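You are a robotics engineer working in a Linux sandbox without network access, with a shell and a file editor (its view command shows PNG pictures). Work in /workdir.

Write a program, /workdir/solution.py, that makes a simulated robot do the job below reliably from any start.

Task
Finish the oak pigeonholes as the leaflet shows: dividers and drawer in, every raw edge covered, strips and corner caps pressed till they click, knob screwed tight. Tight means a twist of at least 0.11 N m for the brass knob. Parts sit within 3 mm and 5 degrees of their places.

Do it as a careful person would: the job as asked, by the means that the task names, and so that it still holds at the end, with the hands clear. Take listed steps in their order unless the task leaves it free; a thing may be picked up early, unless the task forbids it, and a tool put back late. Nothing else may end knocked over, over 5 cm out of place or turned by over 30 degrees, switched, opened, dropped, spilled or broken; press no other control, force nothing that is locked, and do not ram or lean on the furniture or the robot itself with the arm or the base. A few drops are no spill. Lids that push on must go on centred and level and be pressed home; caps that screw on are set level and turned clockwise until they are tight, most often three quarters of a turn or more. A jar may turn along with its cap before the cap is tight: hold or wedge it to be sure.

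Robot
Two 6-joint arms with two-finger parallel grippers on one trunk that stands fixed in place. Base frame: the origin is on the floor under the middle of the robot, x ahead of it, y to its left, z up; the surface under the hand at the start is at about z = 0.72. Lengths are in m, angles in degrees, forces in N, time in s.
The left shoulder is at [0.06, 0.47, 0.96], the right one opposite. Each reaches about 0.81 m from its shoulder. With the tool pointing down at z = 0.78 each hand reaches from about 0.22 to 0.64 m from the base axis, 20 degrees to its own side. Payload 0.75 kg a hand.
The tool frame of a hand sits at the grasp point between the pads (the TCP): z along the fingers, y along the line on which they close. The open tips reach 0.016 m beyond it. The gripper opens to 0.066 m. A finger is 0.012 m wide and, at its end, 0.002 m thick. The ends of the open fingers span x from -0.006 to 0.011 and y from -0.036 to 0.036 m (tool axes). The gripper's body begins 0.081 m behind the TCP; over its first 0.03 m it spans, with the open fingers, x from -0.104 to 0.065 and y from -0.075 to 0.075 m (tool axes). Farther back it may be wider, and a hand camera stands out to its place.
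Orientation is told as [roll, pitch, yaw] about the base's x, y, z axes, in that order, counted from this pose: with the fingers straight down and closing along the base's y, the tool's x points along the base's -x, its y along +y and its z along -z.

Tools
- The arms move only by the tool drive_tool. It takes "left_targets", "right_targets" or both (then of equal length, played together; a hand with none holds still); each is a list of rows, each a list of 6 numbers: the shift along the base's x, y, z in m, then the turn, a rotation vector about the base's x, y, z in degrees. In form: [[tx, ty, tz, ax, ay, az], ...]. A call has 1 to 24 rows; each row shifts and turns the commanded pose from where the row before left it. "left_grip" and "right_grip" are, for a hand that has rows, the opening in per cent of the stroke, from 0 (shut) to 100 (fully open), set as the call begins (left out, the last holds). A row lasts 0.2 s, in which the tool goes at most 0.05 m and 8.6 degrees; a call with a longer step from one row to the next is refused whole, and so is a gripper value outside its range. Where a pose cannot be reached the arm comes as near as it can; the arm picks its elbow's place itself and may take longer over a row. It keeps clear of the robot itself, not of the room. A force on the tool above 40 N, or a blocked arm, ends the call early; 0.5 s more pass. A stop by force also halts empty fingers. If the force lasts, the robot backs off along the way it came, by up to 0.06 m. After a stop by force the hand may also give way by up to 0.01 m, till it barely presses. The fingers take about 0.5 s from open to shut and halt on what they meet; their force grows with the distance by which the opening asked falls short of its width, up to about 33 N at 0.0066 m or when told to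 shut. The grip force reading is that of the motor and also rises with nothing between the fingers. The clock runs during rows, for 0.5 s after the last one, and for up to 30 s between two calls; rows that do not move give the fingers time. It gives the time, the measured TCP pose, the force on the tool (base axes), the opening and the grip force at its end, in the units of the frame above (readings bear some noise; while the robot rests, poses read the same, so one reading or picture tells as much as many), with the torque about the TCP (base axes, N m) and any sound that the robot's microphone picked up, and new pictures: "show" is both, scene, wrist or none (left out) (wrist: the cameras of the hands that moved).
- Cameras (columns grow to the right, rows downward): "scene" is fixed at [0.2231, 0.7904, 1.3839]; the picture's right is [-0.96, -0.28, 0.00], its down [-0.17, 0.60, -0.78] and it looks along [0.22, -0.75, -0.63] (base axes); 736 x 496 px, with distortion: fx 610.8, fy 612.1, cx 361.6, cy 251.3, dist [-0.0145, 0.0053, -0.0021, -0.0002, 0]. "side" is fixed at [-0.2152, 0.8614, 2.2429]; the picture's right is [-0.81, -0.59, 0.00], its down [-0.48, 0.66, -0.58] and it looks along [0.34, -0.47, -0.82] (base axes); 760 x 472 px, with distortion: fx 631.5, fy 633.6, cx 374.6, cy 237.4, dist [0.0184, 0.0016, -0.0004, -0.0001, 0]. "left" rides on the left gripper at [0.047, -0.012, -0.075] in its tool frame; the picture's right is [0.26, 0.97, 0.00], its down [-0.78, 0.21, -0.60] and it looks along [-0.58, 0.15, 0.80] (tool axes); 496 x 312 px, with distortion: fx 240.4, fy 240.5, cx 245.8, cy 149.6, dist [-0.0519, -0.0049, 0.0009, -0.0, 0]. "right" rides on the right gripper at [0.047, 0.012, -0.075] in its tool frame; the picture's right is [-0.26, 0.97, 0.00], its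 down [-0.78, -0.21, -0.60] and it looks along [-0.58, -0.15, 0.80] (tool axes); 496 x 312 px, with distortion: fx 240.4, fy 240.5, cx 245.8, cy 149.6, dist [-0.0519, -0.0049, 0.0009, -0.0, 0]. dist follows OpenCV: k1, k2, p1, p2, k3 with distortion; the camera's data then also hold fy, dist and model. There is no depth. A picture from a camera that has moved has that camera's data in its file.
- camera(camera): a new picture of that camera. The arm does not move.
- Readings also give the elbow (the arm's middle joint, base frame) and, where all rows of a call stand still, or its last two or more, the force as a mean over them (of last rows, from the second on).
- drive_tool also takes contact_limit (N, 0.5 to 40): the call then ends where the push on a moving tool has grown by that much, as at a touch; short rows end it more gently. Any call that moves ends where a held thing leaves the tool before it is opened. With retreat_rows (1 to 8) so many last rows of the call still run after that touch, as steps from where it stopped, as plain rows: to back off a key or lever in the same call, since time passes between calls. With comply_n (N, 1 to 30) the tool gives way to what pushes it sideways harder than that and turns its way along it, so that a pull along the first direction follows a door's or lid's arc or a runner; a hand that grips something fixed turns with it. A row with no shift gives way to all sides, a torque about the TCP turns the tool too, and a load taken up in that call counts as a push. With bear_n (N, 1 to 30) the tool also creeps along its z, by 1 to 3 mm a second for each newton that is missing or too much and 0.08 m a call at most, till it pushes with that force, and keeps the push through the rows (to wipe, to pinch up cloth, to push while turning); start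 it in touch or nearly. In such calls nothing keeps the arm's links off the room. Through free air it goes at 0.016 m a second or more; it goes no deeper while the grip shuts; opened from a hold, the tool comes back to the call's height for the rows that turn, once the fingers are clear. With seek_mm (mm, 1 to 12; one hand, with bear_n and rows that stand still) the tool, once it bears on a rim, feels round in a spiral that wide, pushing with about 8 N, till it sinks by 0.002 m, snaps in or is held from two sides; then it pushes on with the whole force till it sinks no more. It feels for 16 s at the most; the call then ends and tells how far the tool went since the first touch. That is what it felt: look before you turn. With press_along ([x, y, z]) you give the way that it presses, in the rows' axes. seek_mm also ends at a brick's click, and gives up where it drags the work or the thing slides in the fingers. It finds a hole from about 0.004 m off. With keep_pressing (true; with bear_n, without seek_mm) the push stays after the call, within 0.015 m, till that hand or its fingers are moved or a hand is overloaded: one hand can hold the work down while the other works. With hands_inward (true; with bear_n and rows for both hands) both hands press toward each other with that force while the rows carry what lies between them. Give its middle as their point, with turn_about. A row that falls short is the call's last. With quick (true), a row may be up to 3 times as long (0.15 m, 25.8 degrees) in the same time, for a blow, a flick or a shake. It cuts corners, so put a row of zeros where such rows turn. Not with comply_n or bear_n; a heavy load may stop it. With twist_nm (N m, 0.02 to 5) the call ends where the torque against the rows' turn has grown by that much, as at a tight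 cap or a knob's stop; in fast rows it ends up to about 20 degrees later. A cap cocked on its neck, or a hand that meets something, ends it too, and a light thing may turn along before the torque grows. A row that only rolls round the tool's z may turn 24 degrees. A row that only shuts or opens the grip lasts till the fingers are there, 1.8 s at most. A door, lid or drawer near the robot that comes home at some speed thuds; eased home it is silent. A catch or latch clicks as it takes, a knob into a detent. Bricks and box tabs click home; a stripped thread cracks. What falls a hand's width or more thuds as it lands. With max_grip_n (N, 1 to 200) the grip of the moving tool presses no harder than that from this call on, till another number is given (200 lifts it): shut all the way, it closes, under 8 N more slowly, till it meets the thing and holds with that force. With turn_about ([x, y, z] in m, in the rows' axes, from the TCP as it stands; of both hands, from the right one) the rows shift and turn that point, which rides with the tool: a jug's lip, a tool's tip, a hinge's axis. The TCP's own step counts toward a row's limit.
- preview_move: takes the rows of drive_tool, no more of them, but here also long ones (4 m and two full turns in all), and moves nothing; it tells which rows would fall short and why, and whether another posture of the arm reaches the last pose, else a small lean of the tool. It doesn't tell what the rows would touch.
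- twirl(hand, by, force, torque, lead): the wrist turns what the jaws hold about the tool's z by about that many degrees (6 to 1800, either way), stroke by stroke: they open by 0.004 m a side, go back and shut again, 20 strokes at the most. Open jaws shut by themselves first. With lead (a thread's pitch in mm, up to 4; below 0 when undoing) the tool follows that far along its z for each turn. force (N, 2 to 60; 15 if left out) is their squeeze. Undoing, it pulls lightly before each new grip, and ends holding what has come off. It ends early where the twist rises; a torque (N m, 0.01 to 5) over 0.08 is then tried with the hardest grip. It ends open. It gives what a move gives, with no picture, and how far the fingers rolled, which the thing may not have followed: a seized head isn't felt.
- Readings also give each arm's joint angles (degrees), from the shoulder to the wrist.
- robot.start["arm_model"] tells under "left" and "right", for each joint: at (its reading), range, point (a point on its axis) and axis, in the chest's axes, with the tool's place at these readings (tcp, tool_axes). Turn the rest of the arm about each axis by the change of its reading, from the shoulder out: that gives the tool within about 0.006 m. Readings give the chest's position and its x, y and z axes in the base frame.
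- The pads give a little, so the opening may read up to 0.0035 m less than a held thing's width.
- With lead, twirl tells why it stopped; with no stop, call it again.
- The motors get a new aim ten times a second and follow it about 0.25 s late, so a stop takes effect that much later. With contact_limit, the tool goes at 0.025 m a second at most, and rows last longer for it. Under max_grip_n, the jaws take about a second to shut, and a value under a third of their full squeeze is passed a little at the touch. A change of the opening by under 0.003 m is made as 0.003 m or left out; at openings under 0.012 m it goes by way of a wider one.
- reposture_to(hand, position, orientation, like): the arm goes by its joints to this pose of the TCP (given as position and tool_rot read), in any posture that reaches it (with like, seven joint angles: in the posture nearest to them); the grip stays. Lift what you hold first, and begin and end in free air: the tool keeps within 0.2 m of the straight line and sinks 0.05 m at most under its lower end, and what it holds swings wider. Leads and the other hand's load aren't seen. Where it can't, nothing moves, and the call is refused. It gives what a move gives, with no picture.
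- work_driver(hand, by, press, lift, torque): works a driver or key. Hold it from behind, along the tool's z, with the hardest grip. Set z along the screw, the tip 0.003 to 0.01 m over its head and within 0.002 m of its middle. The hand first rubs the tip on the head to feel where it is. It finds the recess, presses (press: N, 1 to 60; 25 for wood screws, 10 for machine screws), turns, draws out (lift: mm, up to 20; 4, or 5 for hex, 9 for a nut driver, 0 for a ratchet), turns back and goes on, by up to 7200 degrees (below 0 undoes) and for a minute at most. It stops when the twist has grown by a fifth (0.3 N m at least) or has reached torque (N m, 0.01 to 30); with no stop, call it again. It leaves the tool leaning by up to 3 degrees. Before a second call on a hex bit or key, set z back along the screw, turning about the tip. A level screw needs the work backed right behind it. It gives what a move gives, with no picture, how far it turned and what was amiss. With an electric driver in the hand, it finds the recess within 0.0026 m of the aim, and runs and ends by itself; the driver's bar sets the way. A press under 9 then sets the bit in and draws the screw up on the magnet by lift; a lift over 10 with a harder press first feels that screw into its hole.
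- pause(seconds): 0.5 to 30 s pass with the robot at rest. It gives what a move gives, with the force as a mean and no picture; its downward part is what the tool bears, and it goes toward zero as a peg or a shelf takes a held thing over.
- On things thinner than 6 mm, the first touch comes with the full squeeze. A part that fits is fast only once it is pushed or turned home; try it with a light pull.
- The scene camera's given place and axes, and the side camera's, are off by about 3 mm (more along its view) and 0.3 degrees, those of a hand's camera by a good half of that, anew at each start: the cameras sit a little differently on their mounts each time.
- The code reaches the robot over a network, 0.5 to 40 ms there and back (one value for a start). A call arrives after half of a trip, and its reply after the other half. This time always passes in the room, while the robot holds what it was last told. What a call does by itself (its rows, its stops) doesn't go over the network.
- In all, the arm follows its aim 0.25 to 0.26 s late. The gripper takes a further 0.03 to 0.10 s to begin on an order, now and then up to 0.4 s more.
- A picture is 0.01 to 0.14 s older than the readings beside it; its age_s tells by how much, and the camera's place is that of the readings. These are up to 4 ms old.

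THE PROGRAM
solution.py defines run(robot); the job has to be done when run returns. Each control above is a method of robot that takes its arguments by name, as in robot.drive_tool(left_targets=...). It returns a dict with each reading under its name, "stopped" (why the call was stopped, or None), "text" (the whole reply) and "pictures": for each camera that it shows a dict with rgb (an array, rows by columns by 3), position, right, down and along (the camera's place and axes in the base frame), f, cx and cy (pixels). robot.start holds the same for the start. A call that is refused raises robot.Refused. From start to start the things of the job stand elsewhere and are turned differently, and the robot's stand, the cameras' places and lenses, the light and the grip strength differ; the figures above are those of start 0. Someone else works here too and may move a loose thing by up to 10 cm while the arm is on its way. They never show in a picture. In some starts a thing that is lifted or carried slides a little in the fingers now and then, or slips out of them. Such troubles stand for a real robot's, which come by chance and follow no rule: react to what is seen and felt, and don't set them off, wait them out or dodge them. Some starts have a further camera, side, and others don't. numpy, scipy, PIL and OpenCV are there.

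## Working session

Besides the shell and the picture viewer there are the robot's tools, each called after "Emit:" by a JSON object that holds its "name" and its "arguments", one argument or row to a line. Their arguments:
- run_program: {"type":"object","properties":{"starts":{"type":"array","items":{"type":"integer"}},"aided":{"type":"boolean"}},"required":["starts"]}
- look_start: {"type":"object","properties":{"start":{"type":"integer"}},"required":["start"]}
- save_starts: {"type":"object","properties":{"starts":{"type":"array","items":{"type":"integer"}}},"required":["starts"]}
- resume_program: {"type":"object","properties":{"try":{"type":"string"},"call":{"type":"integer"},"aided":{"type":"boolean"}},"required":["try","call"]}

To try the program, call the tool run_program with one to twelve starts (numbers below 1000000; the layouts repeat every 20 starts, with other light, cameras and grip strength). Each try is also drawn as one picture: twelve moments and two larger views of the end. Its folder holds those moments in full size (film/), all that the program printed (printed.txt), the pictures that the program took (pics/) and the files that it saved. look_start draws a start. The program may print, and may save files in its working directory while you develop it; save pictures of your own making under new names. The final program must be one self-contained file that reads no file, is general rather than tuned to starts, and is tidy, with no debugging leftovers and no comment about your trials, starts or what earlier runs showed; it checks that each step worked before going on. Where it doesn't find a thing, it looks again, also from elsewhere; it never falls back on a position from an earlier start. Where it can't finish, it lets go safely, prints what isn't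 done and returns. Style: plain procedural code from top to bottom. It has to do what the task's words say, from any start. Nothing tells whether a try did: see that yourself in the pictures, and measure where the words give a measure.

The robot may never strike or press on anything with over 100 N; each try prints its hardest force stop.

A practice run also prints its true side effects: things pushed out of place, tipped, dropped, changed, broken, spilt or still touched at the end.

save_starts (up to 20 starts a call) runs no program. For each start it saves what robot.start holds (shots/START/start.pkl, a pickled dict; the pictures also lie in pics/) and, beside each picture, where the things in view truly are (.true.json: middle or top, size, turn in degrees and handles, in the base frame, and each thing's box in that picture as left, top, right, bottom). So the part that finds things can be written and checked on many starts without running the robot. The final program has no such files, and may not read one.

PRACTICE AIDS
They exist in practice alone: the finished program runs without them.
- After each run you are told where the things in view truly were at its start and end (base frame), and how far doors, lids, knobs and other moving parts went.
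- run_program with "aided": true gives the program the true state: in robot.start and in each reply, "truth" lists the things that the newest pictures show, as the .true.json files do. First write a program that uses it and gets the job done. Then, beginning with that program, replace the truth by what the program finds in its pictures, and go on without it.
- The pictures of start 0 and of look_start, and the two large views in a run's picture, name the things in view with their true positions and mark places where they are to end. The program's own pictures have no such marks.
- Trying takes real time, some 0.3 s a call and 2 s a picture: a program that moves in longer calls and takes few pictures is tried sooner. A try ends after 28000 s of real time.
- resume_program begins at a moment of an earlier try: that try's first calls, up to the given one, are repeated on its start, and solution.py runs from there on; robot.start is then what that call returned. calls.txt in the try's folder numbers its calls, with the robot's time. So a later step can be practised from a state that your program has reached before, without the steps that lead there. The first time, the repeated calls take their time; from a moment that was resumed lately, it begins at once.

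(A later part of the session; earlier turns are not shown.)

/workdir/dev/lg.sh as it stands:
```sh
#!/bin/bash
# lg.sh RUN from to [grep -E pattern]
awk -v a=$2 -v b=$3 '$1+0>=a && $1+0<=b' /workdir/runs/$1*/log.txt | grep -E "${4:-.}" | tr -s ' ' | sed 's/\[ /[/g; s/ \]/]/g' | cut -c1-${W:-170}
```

Emit:
{"name": "run_program", "arguments": {
  "starts": [78,79,80,81,82,83,84,85,86,87,88,89]
}}

```text
start 78: the program ran to its end; ended at 1537 s after 842 calls; force stops 0; side effects: none; picture: runs/041_start78/film.png
truly, at the start (base frame, m): upright divider middle [0.503, 0.375, 0.768], turned -90.0 degrees; upright divider middle [0.503, 0.325, 0.768], turned -90.0 degrees; short divider middle [0.558, 0.275, 0.768], turned 0.0 degrees; short divider middle [0.448, 0.275, 0.768], turned 0.0 degrees; short divider middle [0.558, 0.225, 0.768], turned 0.0 degrees; little drawer middle [0.443, 0.21, 0.784], turned 0.0 degrees; corner cap middle [0.338, 0.375, 0.739], turned -90.0 degrees; corner cap middle [0.338, 0.333, 0.739], turned -90.0 degrees; corner cap middle [0.338, 0.291, 0.739], turned -90.0 degrees; corner cap middle [0.338, 0.249, 0.739], turned -90.0 degrees; long edge strip middle [0.448, -0.22, 0.747], turned 0.0 degrees; medium edge strip middle [0.398, -0.298, 0.747], turned -90.0 degrees; medium edge strip middle [0.398, -0.376, 0.747], turned -90.0 degrees; long edge strip middle [0.448, -0.259, 0.747], turned 0.0 degrees; medium edge strip middle [0.398, -0.337, 0.747], turned -90.0 degrees; medium edge strip middle [0.398, -0.415, 0.747], turned -90.0 degrees
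truly, at the end (base frame, m): upright divider middle [0.454, 0.033, 0.786], turned -90.0 degrees; upright divider middle [0.454, -0.062, 0.786], turned 90.0 degrees; short divider middle [0.422, -0.014, 0.786], turned -90.0 degrees; short divider middle [0.485, 0.081, 0.786], turned 90.0 degrees; short divider middle [0.485, -0.11, 0.786], turned -90.0 degrees; little drawer middle [0.388, -0.015, 0.79], turned -91.0 degrees; corner cap middle [0.555, -0.157, 0.83], turned 90.0 degrees; corner cap middle [0.351, -0.157, 0.829], turned -90.0 degrees; corner cap middle [0.555, 0.128, 0.829], turned -91.0 degrees; corner cap middle [0.351, 0.128, 0.829], turned -180.0 degrees; long edge strip middle [0.351, -0.015, 0.829], turned 90.0 degrees; medium edge strip middle [0.453, 0.128, 0.829], turned -90.0 degrees; medium edge strip middle [0.454, -0.062, 0.829], turned -90.0 degrees; long edge strip middle [0.555, -0.014, 0.829], turned 90.0 degrees; medium edge strip middle [0.454, 0.033, 0.829], turned -90.0 degrees; medium edge strip middle [0.453, -0.157, 0.829], turned -90.0 degrees
The pigeonholes are finished.

start 79: the program ran to its end; ended at 1406 s after 761 calls; force stops 0; side effects: none; picture: runs/041_start79/film.png
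truly, at the start (base frame, m): upright divider middle [0.503, 0.375, 0.768], turned -90.0 degrees; upright divider middle [0.503, 0.325, 0.768], turned -90.0 degrees; short divider middle [0.558, 0.275, 0.768], turned 0.0 degrees; short divider middle [0.448, 0.275, 0.768], turned 0.0 degrees; short divider middle [0.558, 0.225, 0.768], turned 0.0 degrees; little drawer middle [0.443, 0.21, 0.784], turned 0.0 degrees; corner cap middle [0.338, 0.375, 0.739], turned -90.0 degrees; corner cap middle [0.338, 0.333, 0.739], turned -90.0 degrees; corner cap middle [0.338, 0.291, 0.739], turned -90.0 degrees; corner cap middle [0.338, 0.249, 0.739], turned -90.0 degrees; long edge strip middle [0.448, -0.22, 0.747], turned 0.0 degrees; medium edge strip middle [0.398, -0.298, 0.747], turned -90.0 degrees; medium edge strip middle [0.398, -0.376, 0.747], turned -90.0 degrees; long edge strip middle [0.448, -0.259, 0.747], turned 0.0 degrees; medium edge strip middle [0.398, -0.337, 0.747], turned -90.0 degrees; medium edge strip middle [0.398, -0.415, 0.747], turned -90.0 degrees
truly, at the end (base frame, m): upright divider middle [0.452, 0.033, 0.786], turned -90.0 degrees; upright divider middle [0.452, -0.062, 0.786], turned 90.0 degrees; short divider middle [0.42, -0.014, 0.786], turned -90.0 degrees; short divider middle [0.484, 0.081, 0.786], turned -90.0 degrees; short divider middle [0.484, -0.109, 0.786], turned -90.0 degrees; little drawer middle [0.443, 0.21, 0.784], turned 0.0 degrees; corner cap middle [0.554, -0.157, 0.829], turned 91.0 degrees; corner cap middle [0.35, -0.157, 0.829], turned -90.0 degrees; corner cap middle [0.554, 0.128, 0.829], turned -90.0 degrees; corner cap middle [0.35, 0.128, 0.829], turned 180.0 degrees; long edge strip middle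 [0.35, -0.015, 0.829], turned 90.0 degrees; medium edge strip middle [0.452, 0.128, 0.829], turned -90.0 degrees; medium edge strip middle [0.452, -0.062, 0.829], turned -90.0 degrees; long edge strip middle [0.554, -0.015, 0.829], turned 90.0 degrees; medium edge strip middle [0.452, 0.033, 0.829], turned -90.0 degrees; medium edge strip middle [0.452, -0.157, 0.829], turned -90.0 degrees
Stopped: the right hand doesn't get to [-29.   3. 137.]. Not done: middle divider strip, drawer, knob, tightening the knob.

start 80: the program ran to its end; ended at 1466 s after 825 calls; force stops 0; side effects: none; picture: runs/041_start80/film.png
truly, at the start (base frame, m): upright divider middle [0.503, 0.375, 0.768], turned -90.0 degrees; upright divider middle [0.503, 0.325, 0.768], turned -90.0 degrees; short divider middle [0.558, 0.275, 0.768], turned 0.0 degrees; short divider middle [0.448, 0.275, 0.768], turned 0.0 degrees; short divider middle [0.558, 0.225, 0.768], turned 0.0 degrees; little drawer middle [0.443, 0.21, 0.784], turned 0.0 degrees; corner cap middle [0.338, 0.375, 0.739], turned -90.0 degrees; corner cap middle [0.338, 0.333, 0.739], turned -90.0 degrees; corner cap middle [0.338, 0.291, 0.739], turned -90.0 degrees; corner cap middle [0.338, 0.249, 0.739], turned -90.0 degrees; long edge strip middle [0.448, -0.22, 0.747], turned 0.0 degrees; medium edge strip middle [0.398, -0.298, 0.747], turned -90.0 degrees; medium edge strip middle [0.398, -0.376, 0.747], turned -90.0 degrees; long edge strip middle [0.448, -0.259, 0.747], turned 0.0 degrees; medium edge strip middle [0.398, -0.337, 0.747], turned -90.0 degrees; medium edge strip middle [0.398, -0.415, 0.747], turned -90.0 degrees
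truly, at the end (base frame, m): upright divider middle [0.453, 0.034, 0.786], turned -90.0 degrees; upright divider middle [0.453, -0.062, 0.786], turned 90.0 degrees; short divider middle [0.421, -0.014, 0.786], turned -90.0 degrees; short divider middle [0.484, 0.081, 0.786], turned 90.0 degrees; short divider middle [0.484, -0.11, 0.786], turned -90.0 degrees; little drawer middle [0.387, -0.014, 0.79], turned -92.0 degrees; corner cap middle [0.554, -0.157, 0.829], turned 89.0 degrees; corner cap middle [0.35, -0.157, 0.829], turned -90.0 degrees; corner cap middle [0.555, 0.128, 0.829], turned -90.0 degrees; corner cap middle [0.351, 0.128, 0.829], turned 180.0 degrees; long edge strip middle [0.351, -0.014, 0.829], turned 90.0 degrees; medium edge strip middle [0.453, 0.128, 0.829], turned -90.0 degrees; medium edge strip middle [0.453, -0.062, 0.829], turned -90.0 degrees; long edge strip middle [0.555, -0.014, 0.829], turned 90.0 degrees; medium edge strip middle [0.453, 0.034, 0.829], turned -90.0 degrees; medium edge strip middle [0.452, -0.157, 0.829], turned -90.0 degrees
The pigeonholes are finished.

start 81: the program ran to its end; ended at 1418 s after 799 calls; force stops 0; side effects: none; picture: runs/041_start81/film.png
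truly, at the start (base frame, m): upright divider middle [0.503, 0.375, 0.768], turned -90.0 degrees; upright divider middle [0.503, 0.325, 0.768], turned -90.0 degrees; short divider middle [0.558, 0.275, 0.768], turned 0.0 degrees; short divider middle [0.448, 0.275, 0.768], turned 0.0 degrees; short divider middle [0.558, 0.225, 0.768], turned 0.0 degrees; little drawer middle [0.443, 0.21, 0.784], turned 0.0 degrees; corner cap middle [0.338, 0.375, 0.739], turned -90.0 degrees; corner cap middle [0.338, 0.333, 0.739], turned -90.0 degrees; corner cap middle [0.338, 0.291, 0.739], turned -90.0 degrees; corner cap middle [0.338, 0.249, 0.739], turned -90.0 degrees; long edge strip middle [0.448, -0.22, 0.747], turned 0.0 degrees; medium edge strip middle [0.398, -0.298, 0.747], turned -90.0 degrees; medium edge strip middle [0.398, -0.376, 0.747], turned -90.0 degrees; long edge strip middle [0.448, -0.259, 0.747], turned 0.0 degrees; medium edge strip middle [0.398, -0.337, 0.747], turned -90.0 degrees; medium edge strip middle [0.398, -0.415, 0.747], turned -90.0 degrees
truly, at the end (base frame, m): upright divider middle [0.453, 0.034, 0.786], turned -90.0 degrees; upright divider middle [0.453, -0.062, 0.786], turned 90.0 degrees; short divider middle [0.421, -0.013, 0.786], turned -90.0 degrees; short divider middle [0.484, 0.081, 0.786], turned 90.0 degrees; short divider middle [0.484, -0.109, 0.786], turned -90.0 degrees; little drawer middle [0.387, -0.014, 0.79], turned -92.0 degrees; corner cap middle [0.554, -0.157, 0.829], turned 90.0 degrees; corner cap middle [0.35, -0.157, 0.829], turned -90.0 degrees; corner cap middle [0.554, 0.128, 0.829], turned 0.0 degrees; corner cap middle [0.35, 0.128, 0.829], turned 180.0 degrees; long edge strip middle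 [0.35, -0.014, 0.829], turned 90.0 degrees; medium edge strip middle [0.452, 0.128, 0.829], turned -90.0 degrees; medium edge strip middle [0.453, -0.062, 0.829], turned -90.0 degrees; long edge strip middle [0.554, -0.014, 0.829], turned 90.0 degrees; medium edge strip middle [0.453, 0.034, 0.829], turned -90.0 degrees; medium edge strip middle [0.452, -0.157, 0.829], turned -90.0 degrees
The pigeonholes are finished.

start 82: the program ran to its end; ended at 1382 s after 789 calls; force stops 0; side effects: none; picture: runs/041_start82/film.png
truly, at the start (base frame, m): upright divider middle [0.503, 0.375, 0.768], turned -90.0 degrees; upright divider middle [0.503, 0.325, 0.768], turned -90.0 degrees; short divider middle [0.558, 0.275, 0.768], turned 0.0 degrees; short divider middle [0.448, 0.275, 0.768], turned 0.0 degrees; short divider middle [0.558, 0.225, 0.768], turned 0.0 degrees; little drawer middle [0.443, 0.21, 0.784], turned 0.0 degrees; corner cap middle [0.338, 0.375, 0.739], turned -90.0 degrees; corner cap middle [0.338, 0.333, 0.739], turned -90.0 degrees; corner cap middle [0.338, 0.291, 0.739], turned -90.0 degrees; corner cap middle [0.338, 0.249, 0.739], turned -90.0 degrees; long edge strip middle [0.448, -0.22, 0.747], turned 0.0 degrees; medium edge strip middle [0.398, -0.298, 0.747], turned -90.0 degrees; medium edge strip middle [0.398, -0.376, 0.747], turned -90.0 degrees; long edge strip middle [0.448, -0.259, 0.747], turned 0.0 degrees; medium edge strip middle [0.398, -0.337, 0.747], turned -90.0 degrees; medium edge strip middle [0.398, -0.415, 0.747], turned -90.0 degrees
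truly, at the end (base frame, m): upright divider middle [0.453, 0.034, 0.786], turned -90.0 degrees; upright divider middle [0.453, -0.062, 0.786], turned 90.0 degrees; short divider middle [0.421, -0.014, 0.786], turned -90.0 degrees; short divider middle [0.484, 0.081, 0.786], turned 90.0 degrees; short divider middle [0.484, -0.11, 0.786], turned -90.0 degrees; little drawer middle [0.387, -0.014, 0.79], turned -92.0 degrees; corner cap middle [0.554, -0.157, 0.829], turned 90.0 degrees; corner cap middle [0.35, -0.157, 0.829], turned -90.0 degrees; corner cap middle [0.554, 0.128, 0.829], turned 0.0 degrees; corner cap middle [0.35, 0.128, 0.829], turned 180.0 degrees; long edge strip middle [0.35, -0.014, 0.829], turned 90.0 degrees; medium edge strip middle [0.452, 0.128, 0.829], turned -90.0 degrees; medium edge strip middle [0.453, -0.062, 0.829], turned -90.0 degrees; long edge strip middle [0.554, -0.014, 0.829], turned 90.0 degrees; medium edge strip middle [0.453, 0.034, 0.829], turned -90.0 degrees; medium edge strip middle [0.452, -0.157, 0.829], turned -90.0 degrees
The pigeonholes are finished.

start 83: the program ran to its end; ended at 2039 s after 1072 calls; force stops 0; side effects: none; picture: runs/041_start83/film.png
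truly, at the start (base frame, m): upright divider middle [0.503, 0.375, 0.768], turned -90.0 degrees; upright divider middle [0.503, 0.325, 0.768], turned -90.0 degrees; short divider middle [0.558, 0.275, 0.768], turned 0.0 degrees; short divider middle [0.448, 0.275, 0.768], turned 0.0 degrees; short divider middle [0.558, 0.225, 0.768], turned 0.0 degrees; little drawer middle [0.443, 0.21, 0.784], turned 0.0 degrees; corner cap middle [0.338, 0.375, 0.739], turned -90.0 degrees; corner cap middle [0.338, 0.333, 0.739], turned -90.0 degrees; corner cap middle [0.338, 0.291, 0.739], turned -90.0 degrees; corner cap middle [0.338, 0.249, 0.739], turned -90.0 degrees; long edge strip middle [0.448, -0.22, 0.747], turned 0.0 degrees; medium edge strip middle [0.398, -0.298, 0.747], turned -90.0 degrees; medium edge strip middle [0.398, -0.376, 0.747], turned -90.0 degrees; long edge strip middle [0.448, -0.259, 0.747], turned 0.0 degrees; medium edge strip middle [0.398, -0.337, 0.747], turned -90.0 degrees; medium edge strip middle [0.398, -0.415, 0.747], turned -90.0 degrees
truly, at the end (base frame, m): upright divider middle [0.453, 0.034, 0.786], turned -90.0 degrees; upright divider middle [0.452, -0.062, 0.786], turned 90.0 degrees; short divider middle [0.421, -0.014, 0.786], turned -90.0 degrees; short divider middle [0.484, 0.081, 0.786], turned 90.0 degrees; short divider middle [0.484, -0.109, 0.786], turned -90.0 degrees; little drawer middle [0.387, -0.014, 0.79], turned -92.0 degrees; corner cap middle [0.554, -0.157, 0.829], turned 90.0 degrees; corner cap middle [0.35, -0.157, 0.829], turned -90.0 degrees; corner cap middle [0.554, 0.128, 0.829], turned -90.0 degrees; corner cap middle [0.35, 0.128, 0.829], turned 180.0 degrees; long edge strip middle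 [0.35, -0.014, 0.829], turned 90.0 degrees; medium edge strip middle [0.453, 0.129, 0.829], turned -90.0 degrees; medium edge strip middle [0.452, -0.062, 0.829], turned -90.0 degrees; long edge strip middle [0.554, -0.014, 0.829], turned 90.0 degrees; medium edge strip middle [0.453, 0.034, 0.829], turned -90.0 degrees; medium edge strip middle [0.452, -0.157, 0.829], turned -90.0 degrees
The pigeonholes are finished.

start 84: the program ran to its end; ended at 1507 s after 843 calls; force stops 0; side effects: none; picture: runs/041_start84/film.png
truly, at the start (base frame, m): upright divider middle [0.503, 0.375, 0.768], turned -90.0 degrees; upright divider middle [0.503, 0.325, 0.768], turned -90.0 degrees; short divider middle [0.558, 0.275, 0.768], turned 0.0 degrees; short divider middle [0.448, 0.275, 0.768], turned 0.0 degrees; short divider middle [0.558, 0.225, 0.768], turned 0.0 degrees; little drawer middle [0.443, 0.21, 0.784], turned 0.0 degrees; corner cap middle [0.338, 0.375, 0.739], turned -90.0 degrees; corner cap middle [0.338, 0.333, 0.739], turned -90.0 degrees; corner cap middle [0.338, 0.291, 0.739], turned -90.0 degrees; corner cap middle [0.338, 0.249, 0.739], turned -90.0 degrees; long edge strip middle [0.448, -0.22, 0.747], turned 0.0 degrees; medium edge strip middle [0.398, -0.298, 0.747], turned -90.0 degrees; medium edge strip middle [0.398, -0.376, 0.747], turned -90.0 degrees; long edge strip middle [0.448, -0.259, 0.747], turned 0.0 degrees; medium edge strip middle [0.398, -0.337, 0.747], turned -90.0 degrees; medium edge strip middle [0.398, -0.415, 0.747], turned -90.0 degrees
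truly, at the end (base frame, m): upright divider middle [0.453, 0.034, 0.786], turned -90.0 degrees; upright divider middle [0.453, -0.062, 0.786], turned 90.0 degrees; short divider middle [0.422, -0.014, 0.786], turned -90.0 degrees; short divider middle [0.485, 0.081, 0.786], turned -90.0 degrees; short divider middle [0.485, -0.109, 0.786], turned -90.0 degrees; little drawer middle [0.387, -0.014, 0.79], turned -92.0 degrees; corner cap middle [0.555, -0.157, 0.829], turned 91.0 degrees; corner cap middle [0.351, -0.157, 0.829], turned -91.0 degrees; corner cap middle [0.555, 0.128, 0.829], turned -90.0 degrees; corner cap middle [0.351, 0.128, 0.829], turned 180.0 degrees; long edge strip middle [0.351, -0.014, 0.829], turned 90.0 degrees; medium edge strip middle [0.453, 0.128, 0.829], turned -90.0 degrees; medium edge strip middle [0.453, -0.062, 0.829], turned -90.0 degrees; long edge strip middle [0.555, -0.014, 0.829], turned 90.0 degrees; medium edge strip middle [0.453, 0.034, 0.829], turned -90.0 degrees; medium edge strip middle [0.453, -0.157, 0.829], turned -90.0 degrees
The pigeonholes are finished.

start 85: the program ran to its end; ended at 1460 s after 798 calls; force stops 0; side effects: none; picture: runs/041_start85/film.png
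truly, at the start (base frame, m): upright divider middle [0.503, 0.375, 0.768], turned -90.0 degrees; upright divider middle [0.503, 0.325, 0.768], turned -90.0 degrees; short divider middle [0.558, 0.275, 0.768], turned 0.0 degrees; short divider middle [0.448, 0.275, 0.768], turned 0.0 degrees; short divider middle [0.558, 0.225, 0.768], turned 0.0 degrees; little drawer middle [0.443, 0.21, 0.784], turned 0.0 degrees; corner cap middle [0.338, 0.375, 0.739], turned -90.0 degrees; corner cap middle [0.338, 0.333, 0.739], turned -90.0 degrees; corner cap middle [0.338, 0.291, 0.739], turned -90.0 degrees; corner cap middle [0.338, 0.249, 0.739], turned -90.0 degrees; long edge strip middle [0.448, -0.22, 0.747], turned 0.0 degrees; medium edge strip middle [0.398, -0.298, 0.747], turned -90.0 degrees; medium edge strip middle [0.398, -0.376, 0.747], turned -90.0 degrees; long edge strip middle [0.448, -0.259, 0.747], turned 0.0 degrees; medium edge strip middle [0.398, -0.337, 0.747], turned -90.0 degrees; medium edge strip middle [0.398, -0.415, 0.747], turned -90.0 degrees
truly, at the end (base frame, m): upright divider middle [0.454, 0.033, 0.786], turned -90.0 degrees; upright divider middle [0.453, -0.062, 0.786], turned 90.0 degrees; short divider middle [0.422, -0.014, 0.786], turned -91.0 degrees; short divider middle [0.485, 0.08, 0.786], turned 90.0 degrees; short divider middle [0.484, -0.11, 0.786], turned -91.0 degrees; little drawer middle [0.387, -0.014, 0.79], turned -92.0 degrees; corner cap middle [0.554, -0.158, 0.829], turned 89.0 degrees; corner cap middle [0.35, -0.157, 0.829], turned -90.0 degrees; corner cap middle [0.556, 0.127, 0.829], turned 0.0 degrees; corner cap middle [0.352, 0.128, 0.829], turned 180.0 degrees; long edge strip middle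 [0.351, -0.014, 0.829], turned 90.0 degrees; medium edge strip middle [0.454, 0.128, 0.829], turned -90.0 degrees; medium edge strip middle [0.453, -0.062, 0.829], turned -90.0 degrees; long edge strip middle [0.555, -0.015, 0.829], turned 90.0 degrees; medium edge strip middle [0.454, 0.033, 0.829], turned -90.0 degrees; medium edge strip middle [0.452, -0.157, 0.829], turned -90.0 degrees
The pigeonholes are finished.

start 86: the program ran to its end; ended at 648 s after 359 calls; force stops 0; side effects: none; picture: runs/041_start86/film.png
truly, at the start (base frame, m): upright divider middle [0.503, 0.375, 0.768], turned -90.0 degrees; upright divider middle [0.503, 0.325, 0.768], turned -90.0 degrees; short divider middle [0.558, 0.275, 0.768], turned 0.0 degrees; short divider middle [0.448, 0.275, 0.768], turned 0.0 degrees; short divider middle [0.558, 0.225, 0.768], turned 0.0 degrees; little drawer middle [0.443, 0.21, 0.784], turned 0.0 degrees; corner cap middle [0.338, 0.375, 0.739], turned -90.0 degrees; corner cap middle [0.338, 0.333, 0.739], turned -90.0 degrees; corner cap middle [0.338, 0.291, 0.739], turned -90.0 degrees; corner cap middle [0.338, 0.249, 0.739], turned -90.0 degrees; long edge strip middle [0.448, -0.22, 0.747], turned 0.0 degrees; medium edge strip middle [0.398, -0.298, 0.747], turned -90.0 degrees; medium edge strip middle [0.398, -0.376, 0.747], turned -90.0 degrees; long edge strip middle [0.448, -0.259, 0.747], turned 0.0 degrees; medium edge strip middle [0.398, -0.337, 0.747], turned -90.0 degrees; medium edge strip middle [0.398, -0.415, 0.747], turned -90.0 degrees
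truly, at the end (base frame, m): upright divider middle [0.452, 0.033, 0.786], turned -90.0 degrees; upright divider middle [0.452, -0.062, 0.786], turned 90.0 degrees; short divider middle [0.42, -0.014, 0.786], turned -90.0 degrees; short divider middle [0.484, 0.08, 0.786], turned 90.0 degrees; short divider middle [0.484, -0.109, 0.786], turned -90.0 degrees; little drawer middle [0.443, 0.21, 0.784], turned 0.0 degrees; corner cap middle [0.554, -0.157, 0.829], turned 89.0 degrees; corner cap middle [0.35, -0.157, 0.829], turned -90.0 degrees; corner cap middle [0.554, 0.128, 0.829], turned -90.0 degrees; corner cap middle [0.35, 0.128, 0.829], turned -180.0 degrees; long edge strip middle [0.448, -0.22, 0.747], turned 0.0 degrees; medium edge strip middle [0.398, -0.298, 0.747], turned -90.0 degrees; medium edge strip middle [0.398, -0.376, 0.747], turned -90.0 degrees; long edge strip middle [0.428, -0.259, 0.752], turned 8.0 degrees; medium edge strip middle [0.398, -0.337, 0.747], turned -90.0 degrees; medium edge strip middle [0.398, -0.415, 0.747], turned -90.0 degrees
Searching, as the far strip slipped out of the right hand.
Trying anew, as the far strip sits askew in the fingers.
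Stopped: there is no room to lay the far strip down. Not done: far strip, near strip, right wall strip, left wall strip, left upright strip, right upright strip, right divider strip, left divider strip, middle divider strip, drawer, knob, tightening the knob.

start 87: the program ran to its end; ended at 1370 s after 792 calls; force stops 0; side effects: none; picture: runs/041_start87/film.png
truly, at the start (base frame, m): upright divider middle [0.503, 0.375, 0.768], turned -90.0 degrees; upright divider middle [0.503, 0.325, 0.768], turned -90.0 degrees; short divider middle [0.558, 0.275, 0.768], turned 0.0 degrees; short divider middle [0.448, 0.275, 0.768], turned 0.0 degrees; short divider middle [0.558, 0.225, 0.768], turned 0.0 degrees; little drawer middle [0.443, 0.21, 0.784], turned 0.0 degrees; corner cap middle [0.338, 0.375, 0.739], turned -90.0 degrees; corner cap middle [0.338, 0.333, 0.739], turned -90.0 degrees; corner cap middle [0.338, 0.291, 0.739], turned -90.0 degrees; corner cap middle [0.338, 0.249, 0.739], turned -90.0 degrees; long edge strip middle [0.448, -0.22, 0.747], turned 0.0 degrees; medium edge strip middle [0.398, -0.298, 0.747], turned -90.0 degrees; medium edge strip middle [0.398, -0.376, 0.747], turned -90.0 degrees; long edge strip middle [0.448, -0.259, 0.747], turned 0.0 degrees; medium edge strip middle [0.398, -0.337, 0.747], turned -90.0 degrees; medium edge strip middle [0.398, -0.415, 0.747], turned -90.0 degrees
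truly, at the end (base frame, m): upright divider middle [0.453, 0.033, 0.786], turned -90.0 degrees; upright divider middle [0.453, -0.062, 0.786], turned 90.0 degrees; short divider middle [0.421, -0.014, 0.786], turned -90.0 degrees; short divider middle [0.484, 0.081, 0.786], turned -90.0 degrees; short divider middle [0.484, -0.11, 0.786], turned -90.0 degrees; little drawer middle [0.387, -0.015, 0.79], turned -92.0 degrees; corner cap middle [0.554, -0.157, 0.829], turned 90.0 degrees; corner cap middle [0.35, -0.157, 0.829], turned -91.0 degrees; corner cap middle [0.554, 0.128, 0.829], turned -90.0 degrees; corner cap middle [0.35, 0.128, 0.829], turned 180.0 degrees; long edge strip middle [0.35, -0.014, 0.829], turned 90.0 degrees; medium edge strip middle [0.452, 0.128, 0.829], turned -90.0 degrees; medium edge strip middle [0.453, -0.062, 0.829], turned -90.0 degrees; long edge strip middle [0.554, -0.015, 0.829], turned 90.0 degrees; medium edge strip middle [0.453, 0.033, 0.829], turned -90.0 degrees; medium edge strip middle [0.452, -0.157, 0.829], turned -90.0 degrees
The pigeonholes are finished.

start 88: the program ran to its end; ended at 1478 s after 830 calls; force stops 0; side effects: none; picture: runs/041_start88/film.png
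truly, at the start (base frame, m): upright divider middle [0.503, 0.375, 0.768], turned -90.0 degrees; upright divider middle [0.503, 0.325, 0.768], turned -90.0 degrees; short divider middle [0.558, 0.275, 0.768], turned 0.0 degrees; short divider middle [0.448, 0.275, 0.768], turned 0.0 degrees; short divider middle [0.558, 0.225, 0.768], turned 0.0 degrees; little drawer middle [0.443, 0.21, 0.784], turned 0.0 degrees; corner cap middle [0.338, 0.375, 0.739], turned -90.0 degrees; corner cap middle [0.338, 0.333, 0.739], turned -90.0 degrees; corner cap middle [0.338, 0.291, 0.739], turned -90.0 degrees; corner cap middle [0.338, 0.249, 0.739], turned -90.0 degrees; long edge strip middle [0.448, -0.22, 0.747], turned 0.0 degrees; medium edge strip middle [0.398, -0.298, 0.747], turned -90.0 degrees; medium edge strip middle [0.398, -0.376, 0.747], turned -90.0 degrees; long edge strip middle [0.448, -0.259, 0.747], turned 0.0 degrees; medium edge strip middle [0.398, -0.337, 0.747], turned -90.0 degrees; medium edge strip middle [0.398, -0.415, 0.747], turned -90.0 degrees
truly, at the end (base frame, m): upright divider middle [0.453, 0.034, 0.786], turned -90.0 degrees; upright divider middle [0.453, -0.062, 0.786], turned 90.0 degrees; short divider middle [0.422, -0.015, 0.786], turned -90.0 degrees; short divider middle [0.485, 0.081, 0.786], turned 90.0 degrees; short divider middle [0.485, -0.109, 0.786], turned -90.0 degrees; little drawer middle [0.387, -0.014, 0.79], turned -92.0 degrees; corner cap middle [0.555, -0.157, 0.829], turned 90.0 degrees; corner cap middle [0.351, -0.157, 0.829], turned -90.0 degrees; corner cap middle [0.554, 0.128, 0.829], turned 0.0 degrees; corner cap middle [0.35, 0.128, 0.829], turned -180.0 degrees; long edge strip middle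 [0.351, -0.014, 0.829], turned 90.0 degrees; medium edge strip middle [0.453, 0.128, 0.829], turned -90.0 degrees; medium edge strip middle [0.453, -0.062, 0.829], turned -90.0 degrees; long edge strip middle [0.555, -0.014, 0.829], turned 90.0 degrees; medium edge strip middle [0.453, 0.034, 0.829], turned -90.0 degrees; medium edge strip middle [0.453, -0.157, 0.829], turned -90.0 degrees
The pigeonholes are finished.

start 89: the program ran to its end; ended at 1396 s after 792 calls; force stops 0; side effects: none; picture: runs/041_start89/film.png
truly, at the start (base frame, m): upright divider middle [0.503, 0.375, 0.768], turned -90.0 degrees; upright divider middle [0.503, 0.325, 0.768], turned -90.0 degrees; short divider middle [0.558, 0.275, 0.768], turned 0.0 degrees; short divider middle [0.448, 0.275, 0.768], turned 0.0 degrees; short divider middle [0.558, 0.225, 0.768], turned 0.0 degrees; little drawer middle [0.443, 0.21, 0.784], turned 0.0 degrees; corner cap middle [0.338, 0.375, 0.739], turned -90.0 degrees; corner cap middle [0.338, 0.333, 0.739], turned -90.0 degrees; corner cap middle [0.338, 0.291, 0.739], turned -90.0 degrees; corner cap middle [0.338, 0.249, 0.739], turned -90.0 degrees; long edge strip middle [0.448, -0.22, 0.747], turned 0.0 degrees; medium edge strip middle [0.398, -0.298, 0.747], turned -90.0 degrees; medium edge strip middle [0.398, -0.376, 0.747], turned -90.0 degrees; long edge strip middle [0.448, -0.259, 0.747], turned 0.0 degrees; medium edge strip middle [0.398, -0.337, 0.747], turned -90.0 degrees; medium edge strip middle [0.398, -0.415, 0.747], turned -90.0 degrees
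truly, at the end (base frame, m): upright divider middle [0.453, 0.033, 0.786], turned -90.0 degrees; upright divider middle [0.453, -0.063, 0.786], turned 90.0 degrees; short divider middle [0.421, -0.014, 0.786], turned -90.0 degrees; short divider middle [0.485, 0.08, 0.786], turned 90.0 degrees; short divider middle [0.484, -0.11, 0.786], turned -90.0 degrees; little drawer middle [0.387, -0.015, 0.79], turned -92.0 degrees; corner cap middle [0.554, -0.157, 0.829], turned 90.0 degrees; corner cap middle [0.35, -0.157, 0.829], turned -90.0 degrees; corner cap middle [0.555, 0.128, 0.829], turned -90.0 degrees; corner cap middle [0.351, 0.128, 0.829], turned 179.0 degrees; long edge strip middle [0.35, -0.015, 0.829], turned 90.0 degrees; medium edge strip middle [0.453, 0.128, 0.829], turned -90.0 degrees; medium edge strip middle [0.453, -0.063, 0.829], turned -90.0 degrees; long edge strip middle [0.554, -0.015, 0.829], turned 90.0 degrees; medium edge strip middle [0.453, 0.033, 0.829], turned -90.0 degrees; medium edge strip middle [0.452, -0.157, 0.829], turned -90.0 degrees
The pigeonholes are finished.
```

```bash
cd /workdir; for s in 78 79 80 81 82 83 84 85 86 87 88 89; do echo "=== $s snaps $(grep -c 'snap' <(grep '\*\*\*' runs/041_start$s/log.txt)) $(grep -h '\*\*\*' runs/041_start$s/log.txt | grep -v snap | cut -c1-110 | tr '\n' ';' | cut -c1-400)"; W=120 dev/lg.sh 041_start$s 0 9999 'SLID|PUSH|LAY|fallen|found'; done; tail -3 runs/041_start78/log.txt
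```

```text
=== 78 snaps 13 832 *** drive_tool ['stopped in row 6 (right hand): the torque grew by the amount asked; the commanded pose is;
210 held [-0.16 -0.63 0.31 -1.48 0.42 1.25] 43 110 | far [0.63 -0.05 7.99 -0.24 9.06 0.17] 70 94 SLID
510 fallen left wall strip [-0.1 142.24 98.77] [-179.99 -0.19 -0.01] 0.48 8
510 == CHECK found left wall strip clock 868.4 real 1715 cpu 108
555 held [-0.28 0.05 -0.22 -0.08 -0.16 -0.43] 14 14 | far [-0.2 0.05 -1.45 -0.16 0.42 -0.48] 33 35 SLID
700 held [0.83 -0.06 0.04 0.67 -1.22 0.48] 27 155 | far [2.83 1.52 5.13 -5.12 1.46 3.44] 97 155 SLID
=== 79 snaps 12 753 *** drive_tool ['right hand out of reach, approached as far as the arm can: row 10 (row 10: the arm would ;754 *** drive_tool ['right hand out of reach, approached as far as the arm can: row 2 (row 2: the arm would me;755 *** drive_tool ['right hand out of reach, approached as far as the arm can: row 2 (row 2: the arm would me;757 *** drive_tool ['left hand out of reach, approached as far as t
387 fallen far strip [99.54 -0.14 102.39] [-90.16 0.02 18.08] 0.28 8
387 == CHECK found far strip clock 658.6 real 1277 cpu 89
416 fallen far strip [101.99 -0.05 98.9] [-90.08 -0.15 0.57] 0.47 8
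416 == CHECK found far strip clock 774.0 real 1436 cpu 135
573 held [-0.28 0.07 -0.14 0.05 -0.19 -0.08] 25 51 | far [1.08 -1.04 1.8 -0.19 -1.9 -0.94] 48 53 SLID
752 fallen middle divider strip [-32.02 -0.06 98.39] [-90.22 -0.21 -0.98] 0.42 5
752 == CHECK found middle divider strip clock 1369.6 real 2695 cpu 214
=== 80 snaps 13 815 *** drive_tool ['stopped in row 5 (right hand): the torque grew by the amount asked; the commanded pose is;
634 fallen left divider strip [31.27 95.6 98.5] [-90.69 -0.41 2.55] 0.66 5
634 == CHECK found left divider strip clock 1043.3 real 2014 cpu 117
=== 81 snaps 13 789 *** drive_tool ['stopped in row 5 (right hand): the torque grew by the amount asked; the commanded pose is;
=== 82 snaps 13 547 *** drive_tool ['heard: pop'];779 *** drive_tool ['stopped in row 24 (right hand): the torque grew by the amount asked; the commanded pose i;
679 held [0.13 0.13 -0.09 0.04 -0.14 0.01] 16 32 | far [0.62 0.01 -2.04 0.03 0.05 -0.03] 30 33 SLID
=== 83 snaps 13 1062 *** drive_tool ['stopped in row 6 (right hand): the torque grew by the amount asked; the commanded pose i;
519 fallen left wall strip [-0.28 142.52 90.66] [0.2 0.32 177.88] 0.44 8
519 == CHECK found left wall strip clock 884.9 real 1738 cpu 112
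650 fallen left wall strip [-0.18 144.72 90.01] [1.69 -0.1 -179.88] 0.22 8
650 == CHECK found left wall strip clock 1163.5 real 2331 cpu 175
679 held [0.06 -0.12 0.17 0.06 -0.08 -0.54] 26 56 | far [2.28 -0.64 3.68 0.44 -2.47 -0.81] 54 56 SLID
881 fallen left divider strip [31.36 95.35 98.4] [90.06 -0.02 -3.88] 0.63 5
881 == CHECK found left divider strip clock 1598.7 real 3179 cpu 244
=== 84 snaps 13 832 *** drive_tool ['stopped in row 24 (right hand): the torque grew by the amount asked; the commanded pose i;
638 fallen left divider strip [31.3 95.44 98.53] [-90.19 -0.59 3.5] 0.65 5
638 == CHECK found left divider strip clock 1067.8 real 2089 cpu 119
729 held [0.32 0.04 -0.03 0.22 -0.01 -0.02] 18 33 | far [0.76 -0.04 -1.71 0.32 -0.01 -0.09] 32 34 SLID
=== 85 snaps 13 785 *** drive_tool ['stopped in row 22 (right hand): the torque grew by the amount asked; the commanded pose i;
438 held [0.07 -0.09 0.09 -0.09 0.04 0.12] 24 27 | far [0.1 0.17 1.14 -0.1 -0.5 0.35] 41 42 SLID
610 fallen left divider strip [31.09 95.56 98.41] [-90.7 -0.42 4.24] 0.67 5
610 == CHECK found left divider strip clock 1035.4 real 2097 cpu 121
=== 86 snaps 4 324 *** drive_tool ['stopped in row 5 (right hand): the held thing left the tool; the commanded pose is now th;
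57 held [0.12 -0.09 0.11 -1.06 -0.63 0.08] 68 238 | far [-0.1 -0.03 6.69 0.33 -0.12 0.02] 221 267 SLID
303 held [0.25 0.25 0.03 -0.66 0.12 0.17] 8 26 | far [0.38 0.26 0.7 -0.42 4.98 0.25] 22 29 SLID
347 fallen far strip [-23.98 -239.89 17.36] [7.92 0.01 -14.06] 0.57 7
347 == CHECK found far strip clock 605.0 real 1179 cpu 77
=== 87 snaps 13 780 *** drive_tool ['stopped in row 22 (right hand): the torque grew by the amount asked; the commanded pose i;
163 held [-0.09 0.05 0.33 -0.53 0.1 -0.3] 83 134 | far [0.08 -0.16 0.05 -0.14 3.07 0.02] 107 135 SLID
=== 88 snaps 14 403 *** drive_tool ['heard: pop'];819 *** drive_tool ['stopped in row 4 (right hand): the torque grew by the amount asked; the commanded pose is;
93 held [-0. -0.55 -0.07 0.6 1.2 0.63] 68 259 | far [1.06 -0.07 0.03 0.12 12.72 -0.38] 197 240 SLID
=== 89 snaps 13 782 *** drive_tool ['stopped in row 15 (right hand): the torque grew by the amount asked; the commanded pose i;
318 held [-0.03 -0.05 0.01 0. -0.01 -0.04] 1 14 | far [1.84 -0.07 2.33 -0.04 0.92 -0.01] 14 21 SLID
335 held [-0.02 0.02 -0.02 -0.28 0. -0.13] 21 57 | far [3.77 -0.17 4.83 -0.53 0.89 -0.83] 61 64 SLID
838 see knob [-0.13 -0.62  1.37 -0.06  0.   -0.  ] 32 41
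840 move left [-0.84  0.53 -0.65  0.04 -0.05  0.35]
842 move right [-1.36 -0.68 -0.15  0.17  0.3   0.27]
```

```bash
cd /workdir; W=170 dev/lg.sh 041_start79 700 770 | grep -v " hand " | tail -60; W=170 dev/lg.sh 041_start86 315 360 | grep -v -E " (hand|move) "
```

```text
702 move left [0.99 -0.17 0.53 0.04 -0.36 -0.14]
702 == CHECK left divider strip clock 1264.1 real 2495 cpu 176
702 PLAN middle divider strip ('right', 6.4, 0, 10, 0, 0) 0.24 ('right', 6.4, 0, 10, 0, 0) True
703 move left [-3.38 -0.05 2.92 -0.15 0.1 -0.34]
704 move right [-1.03 -0.23 -3.65 -0.02 -0.24 -0.24]
705 see middle divider strip [-0.01 0.1 -0. 0. 0. 0.] 19 23
705 see drawer [0. 0. 0. 0. 0. 0.] 0 0
706 move right [-0.26 0.36 -0.87 0.01 -0.23 -0.1]
707 see middle divider strip [-0.07 -0.14 -0.05 -0.05 -0.01 0.21] 53 64
707 see drawer [0. 0. 0. 0. 0. 0.] 0 0
708 move right [-0.52 0.35 0.62 -0.04 0.17 0.08]
710 move right [0.01 0.72 0.65 -0.06 0.03 0.12]
711 move right [-2.1 0.1 -1.88 -0.17 0.63 0.1]
712 grip middle divider strip 10.8 of 12 [-0.99 0.09 -2.41 -0.17 0.33 0.1]
713 move right [1.64 -0.08 1.55 0.01 -0.5 -0.01]
714 move right [0.32 -0.28 -0.16 -0.25 0.16 0.08]
715 held [-0.56 -0.09 -0.09 1.08 -0.12 0.1] 33 59 | far [-0.72 -0.08 0.13 0.46 -1.03 0.01] 34 58 
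716 move right [-0.58 -2.29 -0.16 -0.08 0.05 0.02]
717 held [-0.05 -0.04 0.1 0.78 -0.06 0.21] 28 34 | far [-0.53 -0. -0.02 0.44 -1.1 0.07] 32 35 
718 move right [-0.05 -0.22 -1.4 -0.06 0.26 0.04]
719 guide [-7. -2.2 -2. 1. 1.] [-4.61 3.62 -0.94 -19.93 6.51 1.08] [0.4, 0.5, 3.6]
720 guide [-7. 1. -3.8 1. 1.] [-4.37 4.13 -1.05 -20.32 6.21 0.87] [4.3, 5.0, 9.4]
721 guide [-7. 0.5 -5.6 1. 0.] [-4.41 1.12 -2.25 -0.21 6.55 -0.32] [-4.7, -6.9, 5.3]
722 guide [-7. -1.2 -5.6 1. 0.] [-4.31 -0.44 -2.63 -0.02 6.65 0.] [-7.2, -6.8, 5.6]
723 guide [2. 0.3 -5.6 0.8 0.] [0.95 -1.7 -3.24 0.01 5.75 -0.4] [-3.5, -10.2, 4.9]
724 guide [1.5 0. -5.4 0. 0.] [0.57 -1.22 -5.13 -0.3 0.29 -0.32] [4.7, 4.8, 2.6]
725 guide [1. 2.3 -5.4] [0.46 1.01 -4.86 -0.29 -0.21 -0.52] [9.8, 7.2, 0.7]
726 guide [1. -2.3 -5.4] [0.19 -1.54 -5.6 0.01 0.29 0.13] [-9.2, -8.7, 4.7]
726 rocked middle divider strip 2.48 [0.12 -1.54 0.13] 5.6
727 guide [0. 0. -5.4] [0.33 -1.05 -5.12 -0.09 0.09 0.02] [6.6, 6.0, 0.2]
728 guide [0. 0. -6.] [0.53 -0.95 -5.62 -0.09 0.09 0.02] [0.9, 1.0, 14.4]
729 guide [0. 0. -6.] [0.42 -0.32 -6.14 -0.48 0.08 0.14] [4.8, 5.0, 20.3]
730 guide [0. 0. -6.] [0.18 0.37 -6.43 -0.49 0.28 0.24] [0.5, 1.3, 22.3]
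730 pressed middle divider strip 20 [0.11 0.25 0.24] 6.43
731 guide [0. 0. -6.] [-0.26 0.46 -5.46 -0.68 -0.03 0.11] [7.0, 8.5, 4.6]
733 move right [0.07 1.18 3.05 0.1 -0.41 -0.1]
734 shows middle divider strip -0.91
735 move right [2.14 0.08 0. 0.21 0.09 0.31]
737 move right [-1.54 1.18 0.99 0.06 -0.12 0.24]
739 move right [-0.49 -1.83 -1.24 0.03 0.14 -0.56]
740 rough middle divider strip [-29.94 2.11 91.99 -2.74 -2.58 -93.25] 2.7726872 3
741 move right [0.05 1.09 0.47 -0.2 0.28 -0.07]
742 move left [-1.95 1.69 -5.47 0.2 0.49 -0.27]
744 move left [1.63 0. -0.37 -0.03 0.21 0.72]
746 move left [-0.45 -1.5 1.76 0.19 0.09 -0.4]
749 move left [0.09 -0.06 -0.94 0.32 0.07 -0.39]
751 move left [2.74 1.38 2.31 -0.13 -0.15 -0.1]
752 fits -0.541:-1 -0.460:180 -0.452:66 -0.438:-38 -0.426:170 -0.410:-68 -0.405:-123 -0.390:17
752 fits -0.542:1 -0.458:179 -0.458:176 -0.456:61 -0.444:-41 -0.439:-49 -0.401:-126
752 fits -0.528:-1 -0.444:179 -0.443:178
752 fallen middle divider strip [-32.02 -0.06 98.39] [-90.22 -0.21 -0.98] 0.42 5
752 == CHECK found middle divider strip clock 1369.6 real 2695 cpu 214
753 move right [3.58 -62.7 31.63 -0.84 1.63 -9.5]
754 move right [3.78 -62.5 31.33 -0.84 1.63 -9.5]
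755 move right [3.88 -62.39 31.13 -0.84 1.63 -9.4]
755 == CHECK failed clock 1395.8 real 2719 cpu 214
757 move left [59.65 -328.7 -61.67 -16.14 0.8 88.29]
758 move left [-1.97 -1.48 10.46 -0.25 0.69 0.45]
760 move right [-9.42 9.27 -7.35 0.69 0.82 1.45]
761 move right [-6.11 3.82 -3.8 -0.11 0.59 0.54]
317 see far strip [-0.02 0.07 -0.01 0. 0.02 -0.06] 36 44
317 see drawer [0. 0. 0. 0. 0. 0.] 0 0
319 see far strip [-0.01 0.06 -0.01 0. 0.02 -0.03] 46 56
319 see drawer [0. 0. 0. 0. 0. 0.] 0 0
322 grip far strip 14.8 of 16 [1.4 0.3 0.18 -0.23 -0.17 -0.13]
324 *** drive_tool ['stopped in row 5 (right hand): the held thing left the tool; the commanded pose is now the measured one']
330 rough far strip [-23.29 -240. 14. 0. 0. 9.46] 2.3010833 3
347 fits -0.583:76 -0.579:-19 -0.550:161 -0.540:52 -0.524:6 -0.495:125 -0.488:-103 -0.474:-140
347 fits -0.630:-14 -0.618:76 -0.618:-10 -0.612:75 -0.588:161 -0.538:118 -0.513:-97
347 fits -0.597:-14 -0.590:77 -0.589:-10
347 fallen far strip [-23.98 -239.89 17.36] [7.92 0.01 -14.06] 0.57 7
347 == CHECK found far strip clock 605.0 real 1179 cpu 77
347 PLAN far strip ('right', 6.4, 0, 40, -21, 0) 4.87 ('right', 6.4, 0, 40, -21, 0) True
349 shows far strip 0.78
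349 see drawer [0. 0. 0. 0. 0. 0.] 0 0
351 shows far strip 0.41
351 see drawer [0. 0. 0. 0. 0. 0.] 0 0
354 grip far strip 16.4 of 16 [0.4 0.44 -0.11 0.05 -0.07 0.12]
355 == CHECK failed clock 641.6 real 1223 cpu 80
```

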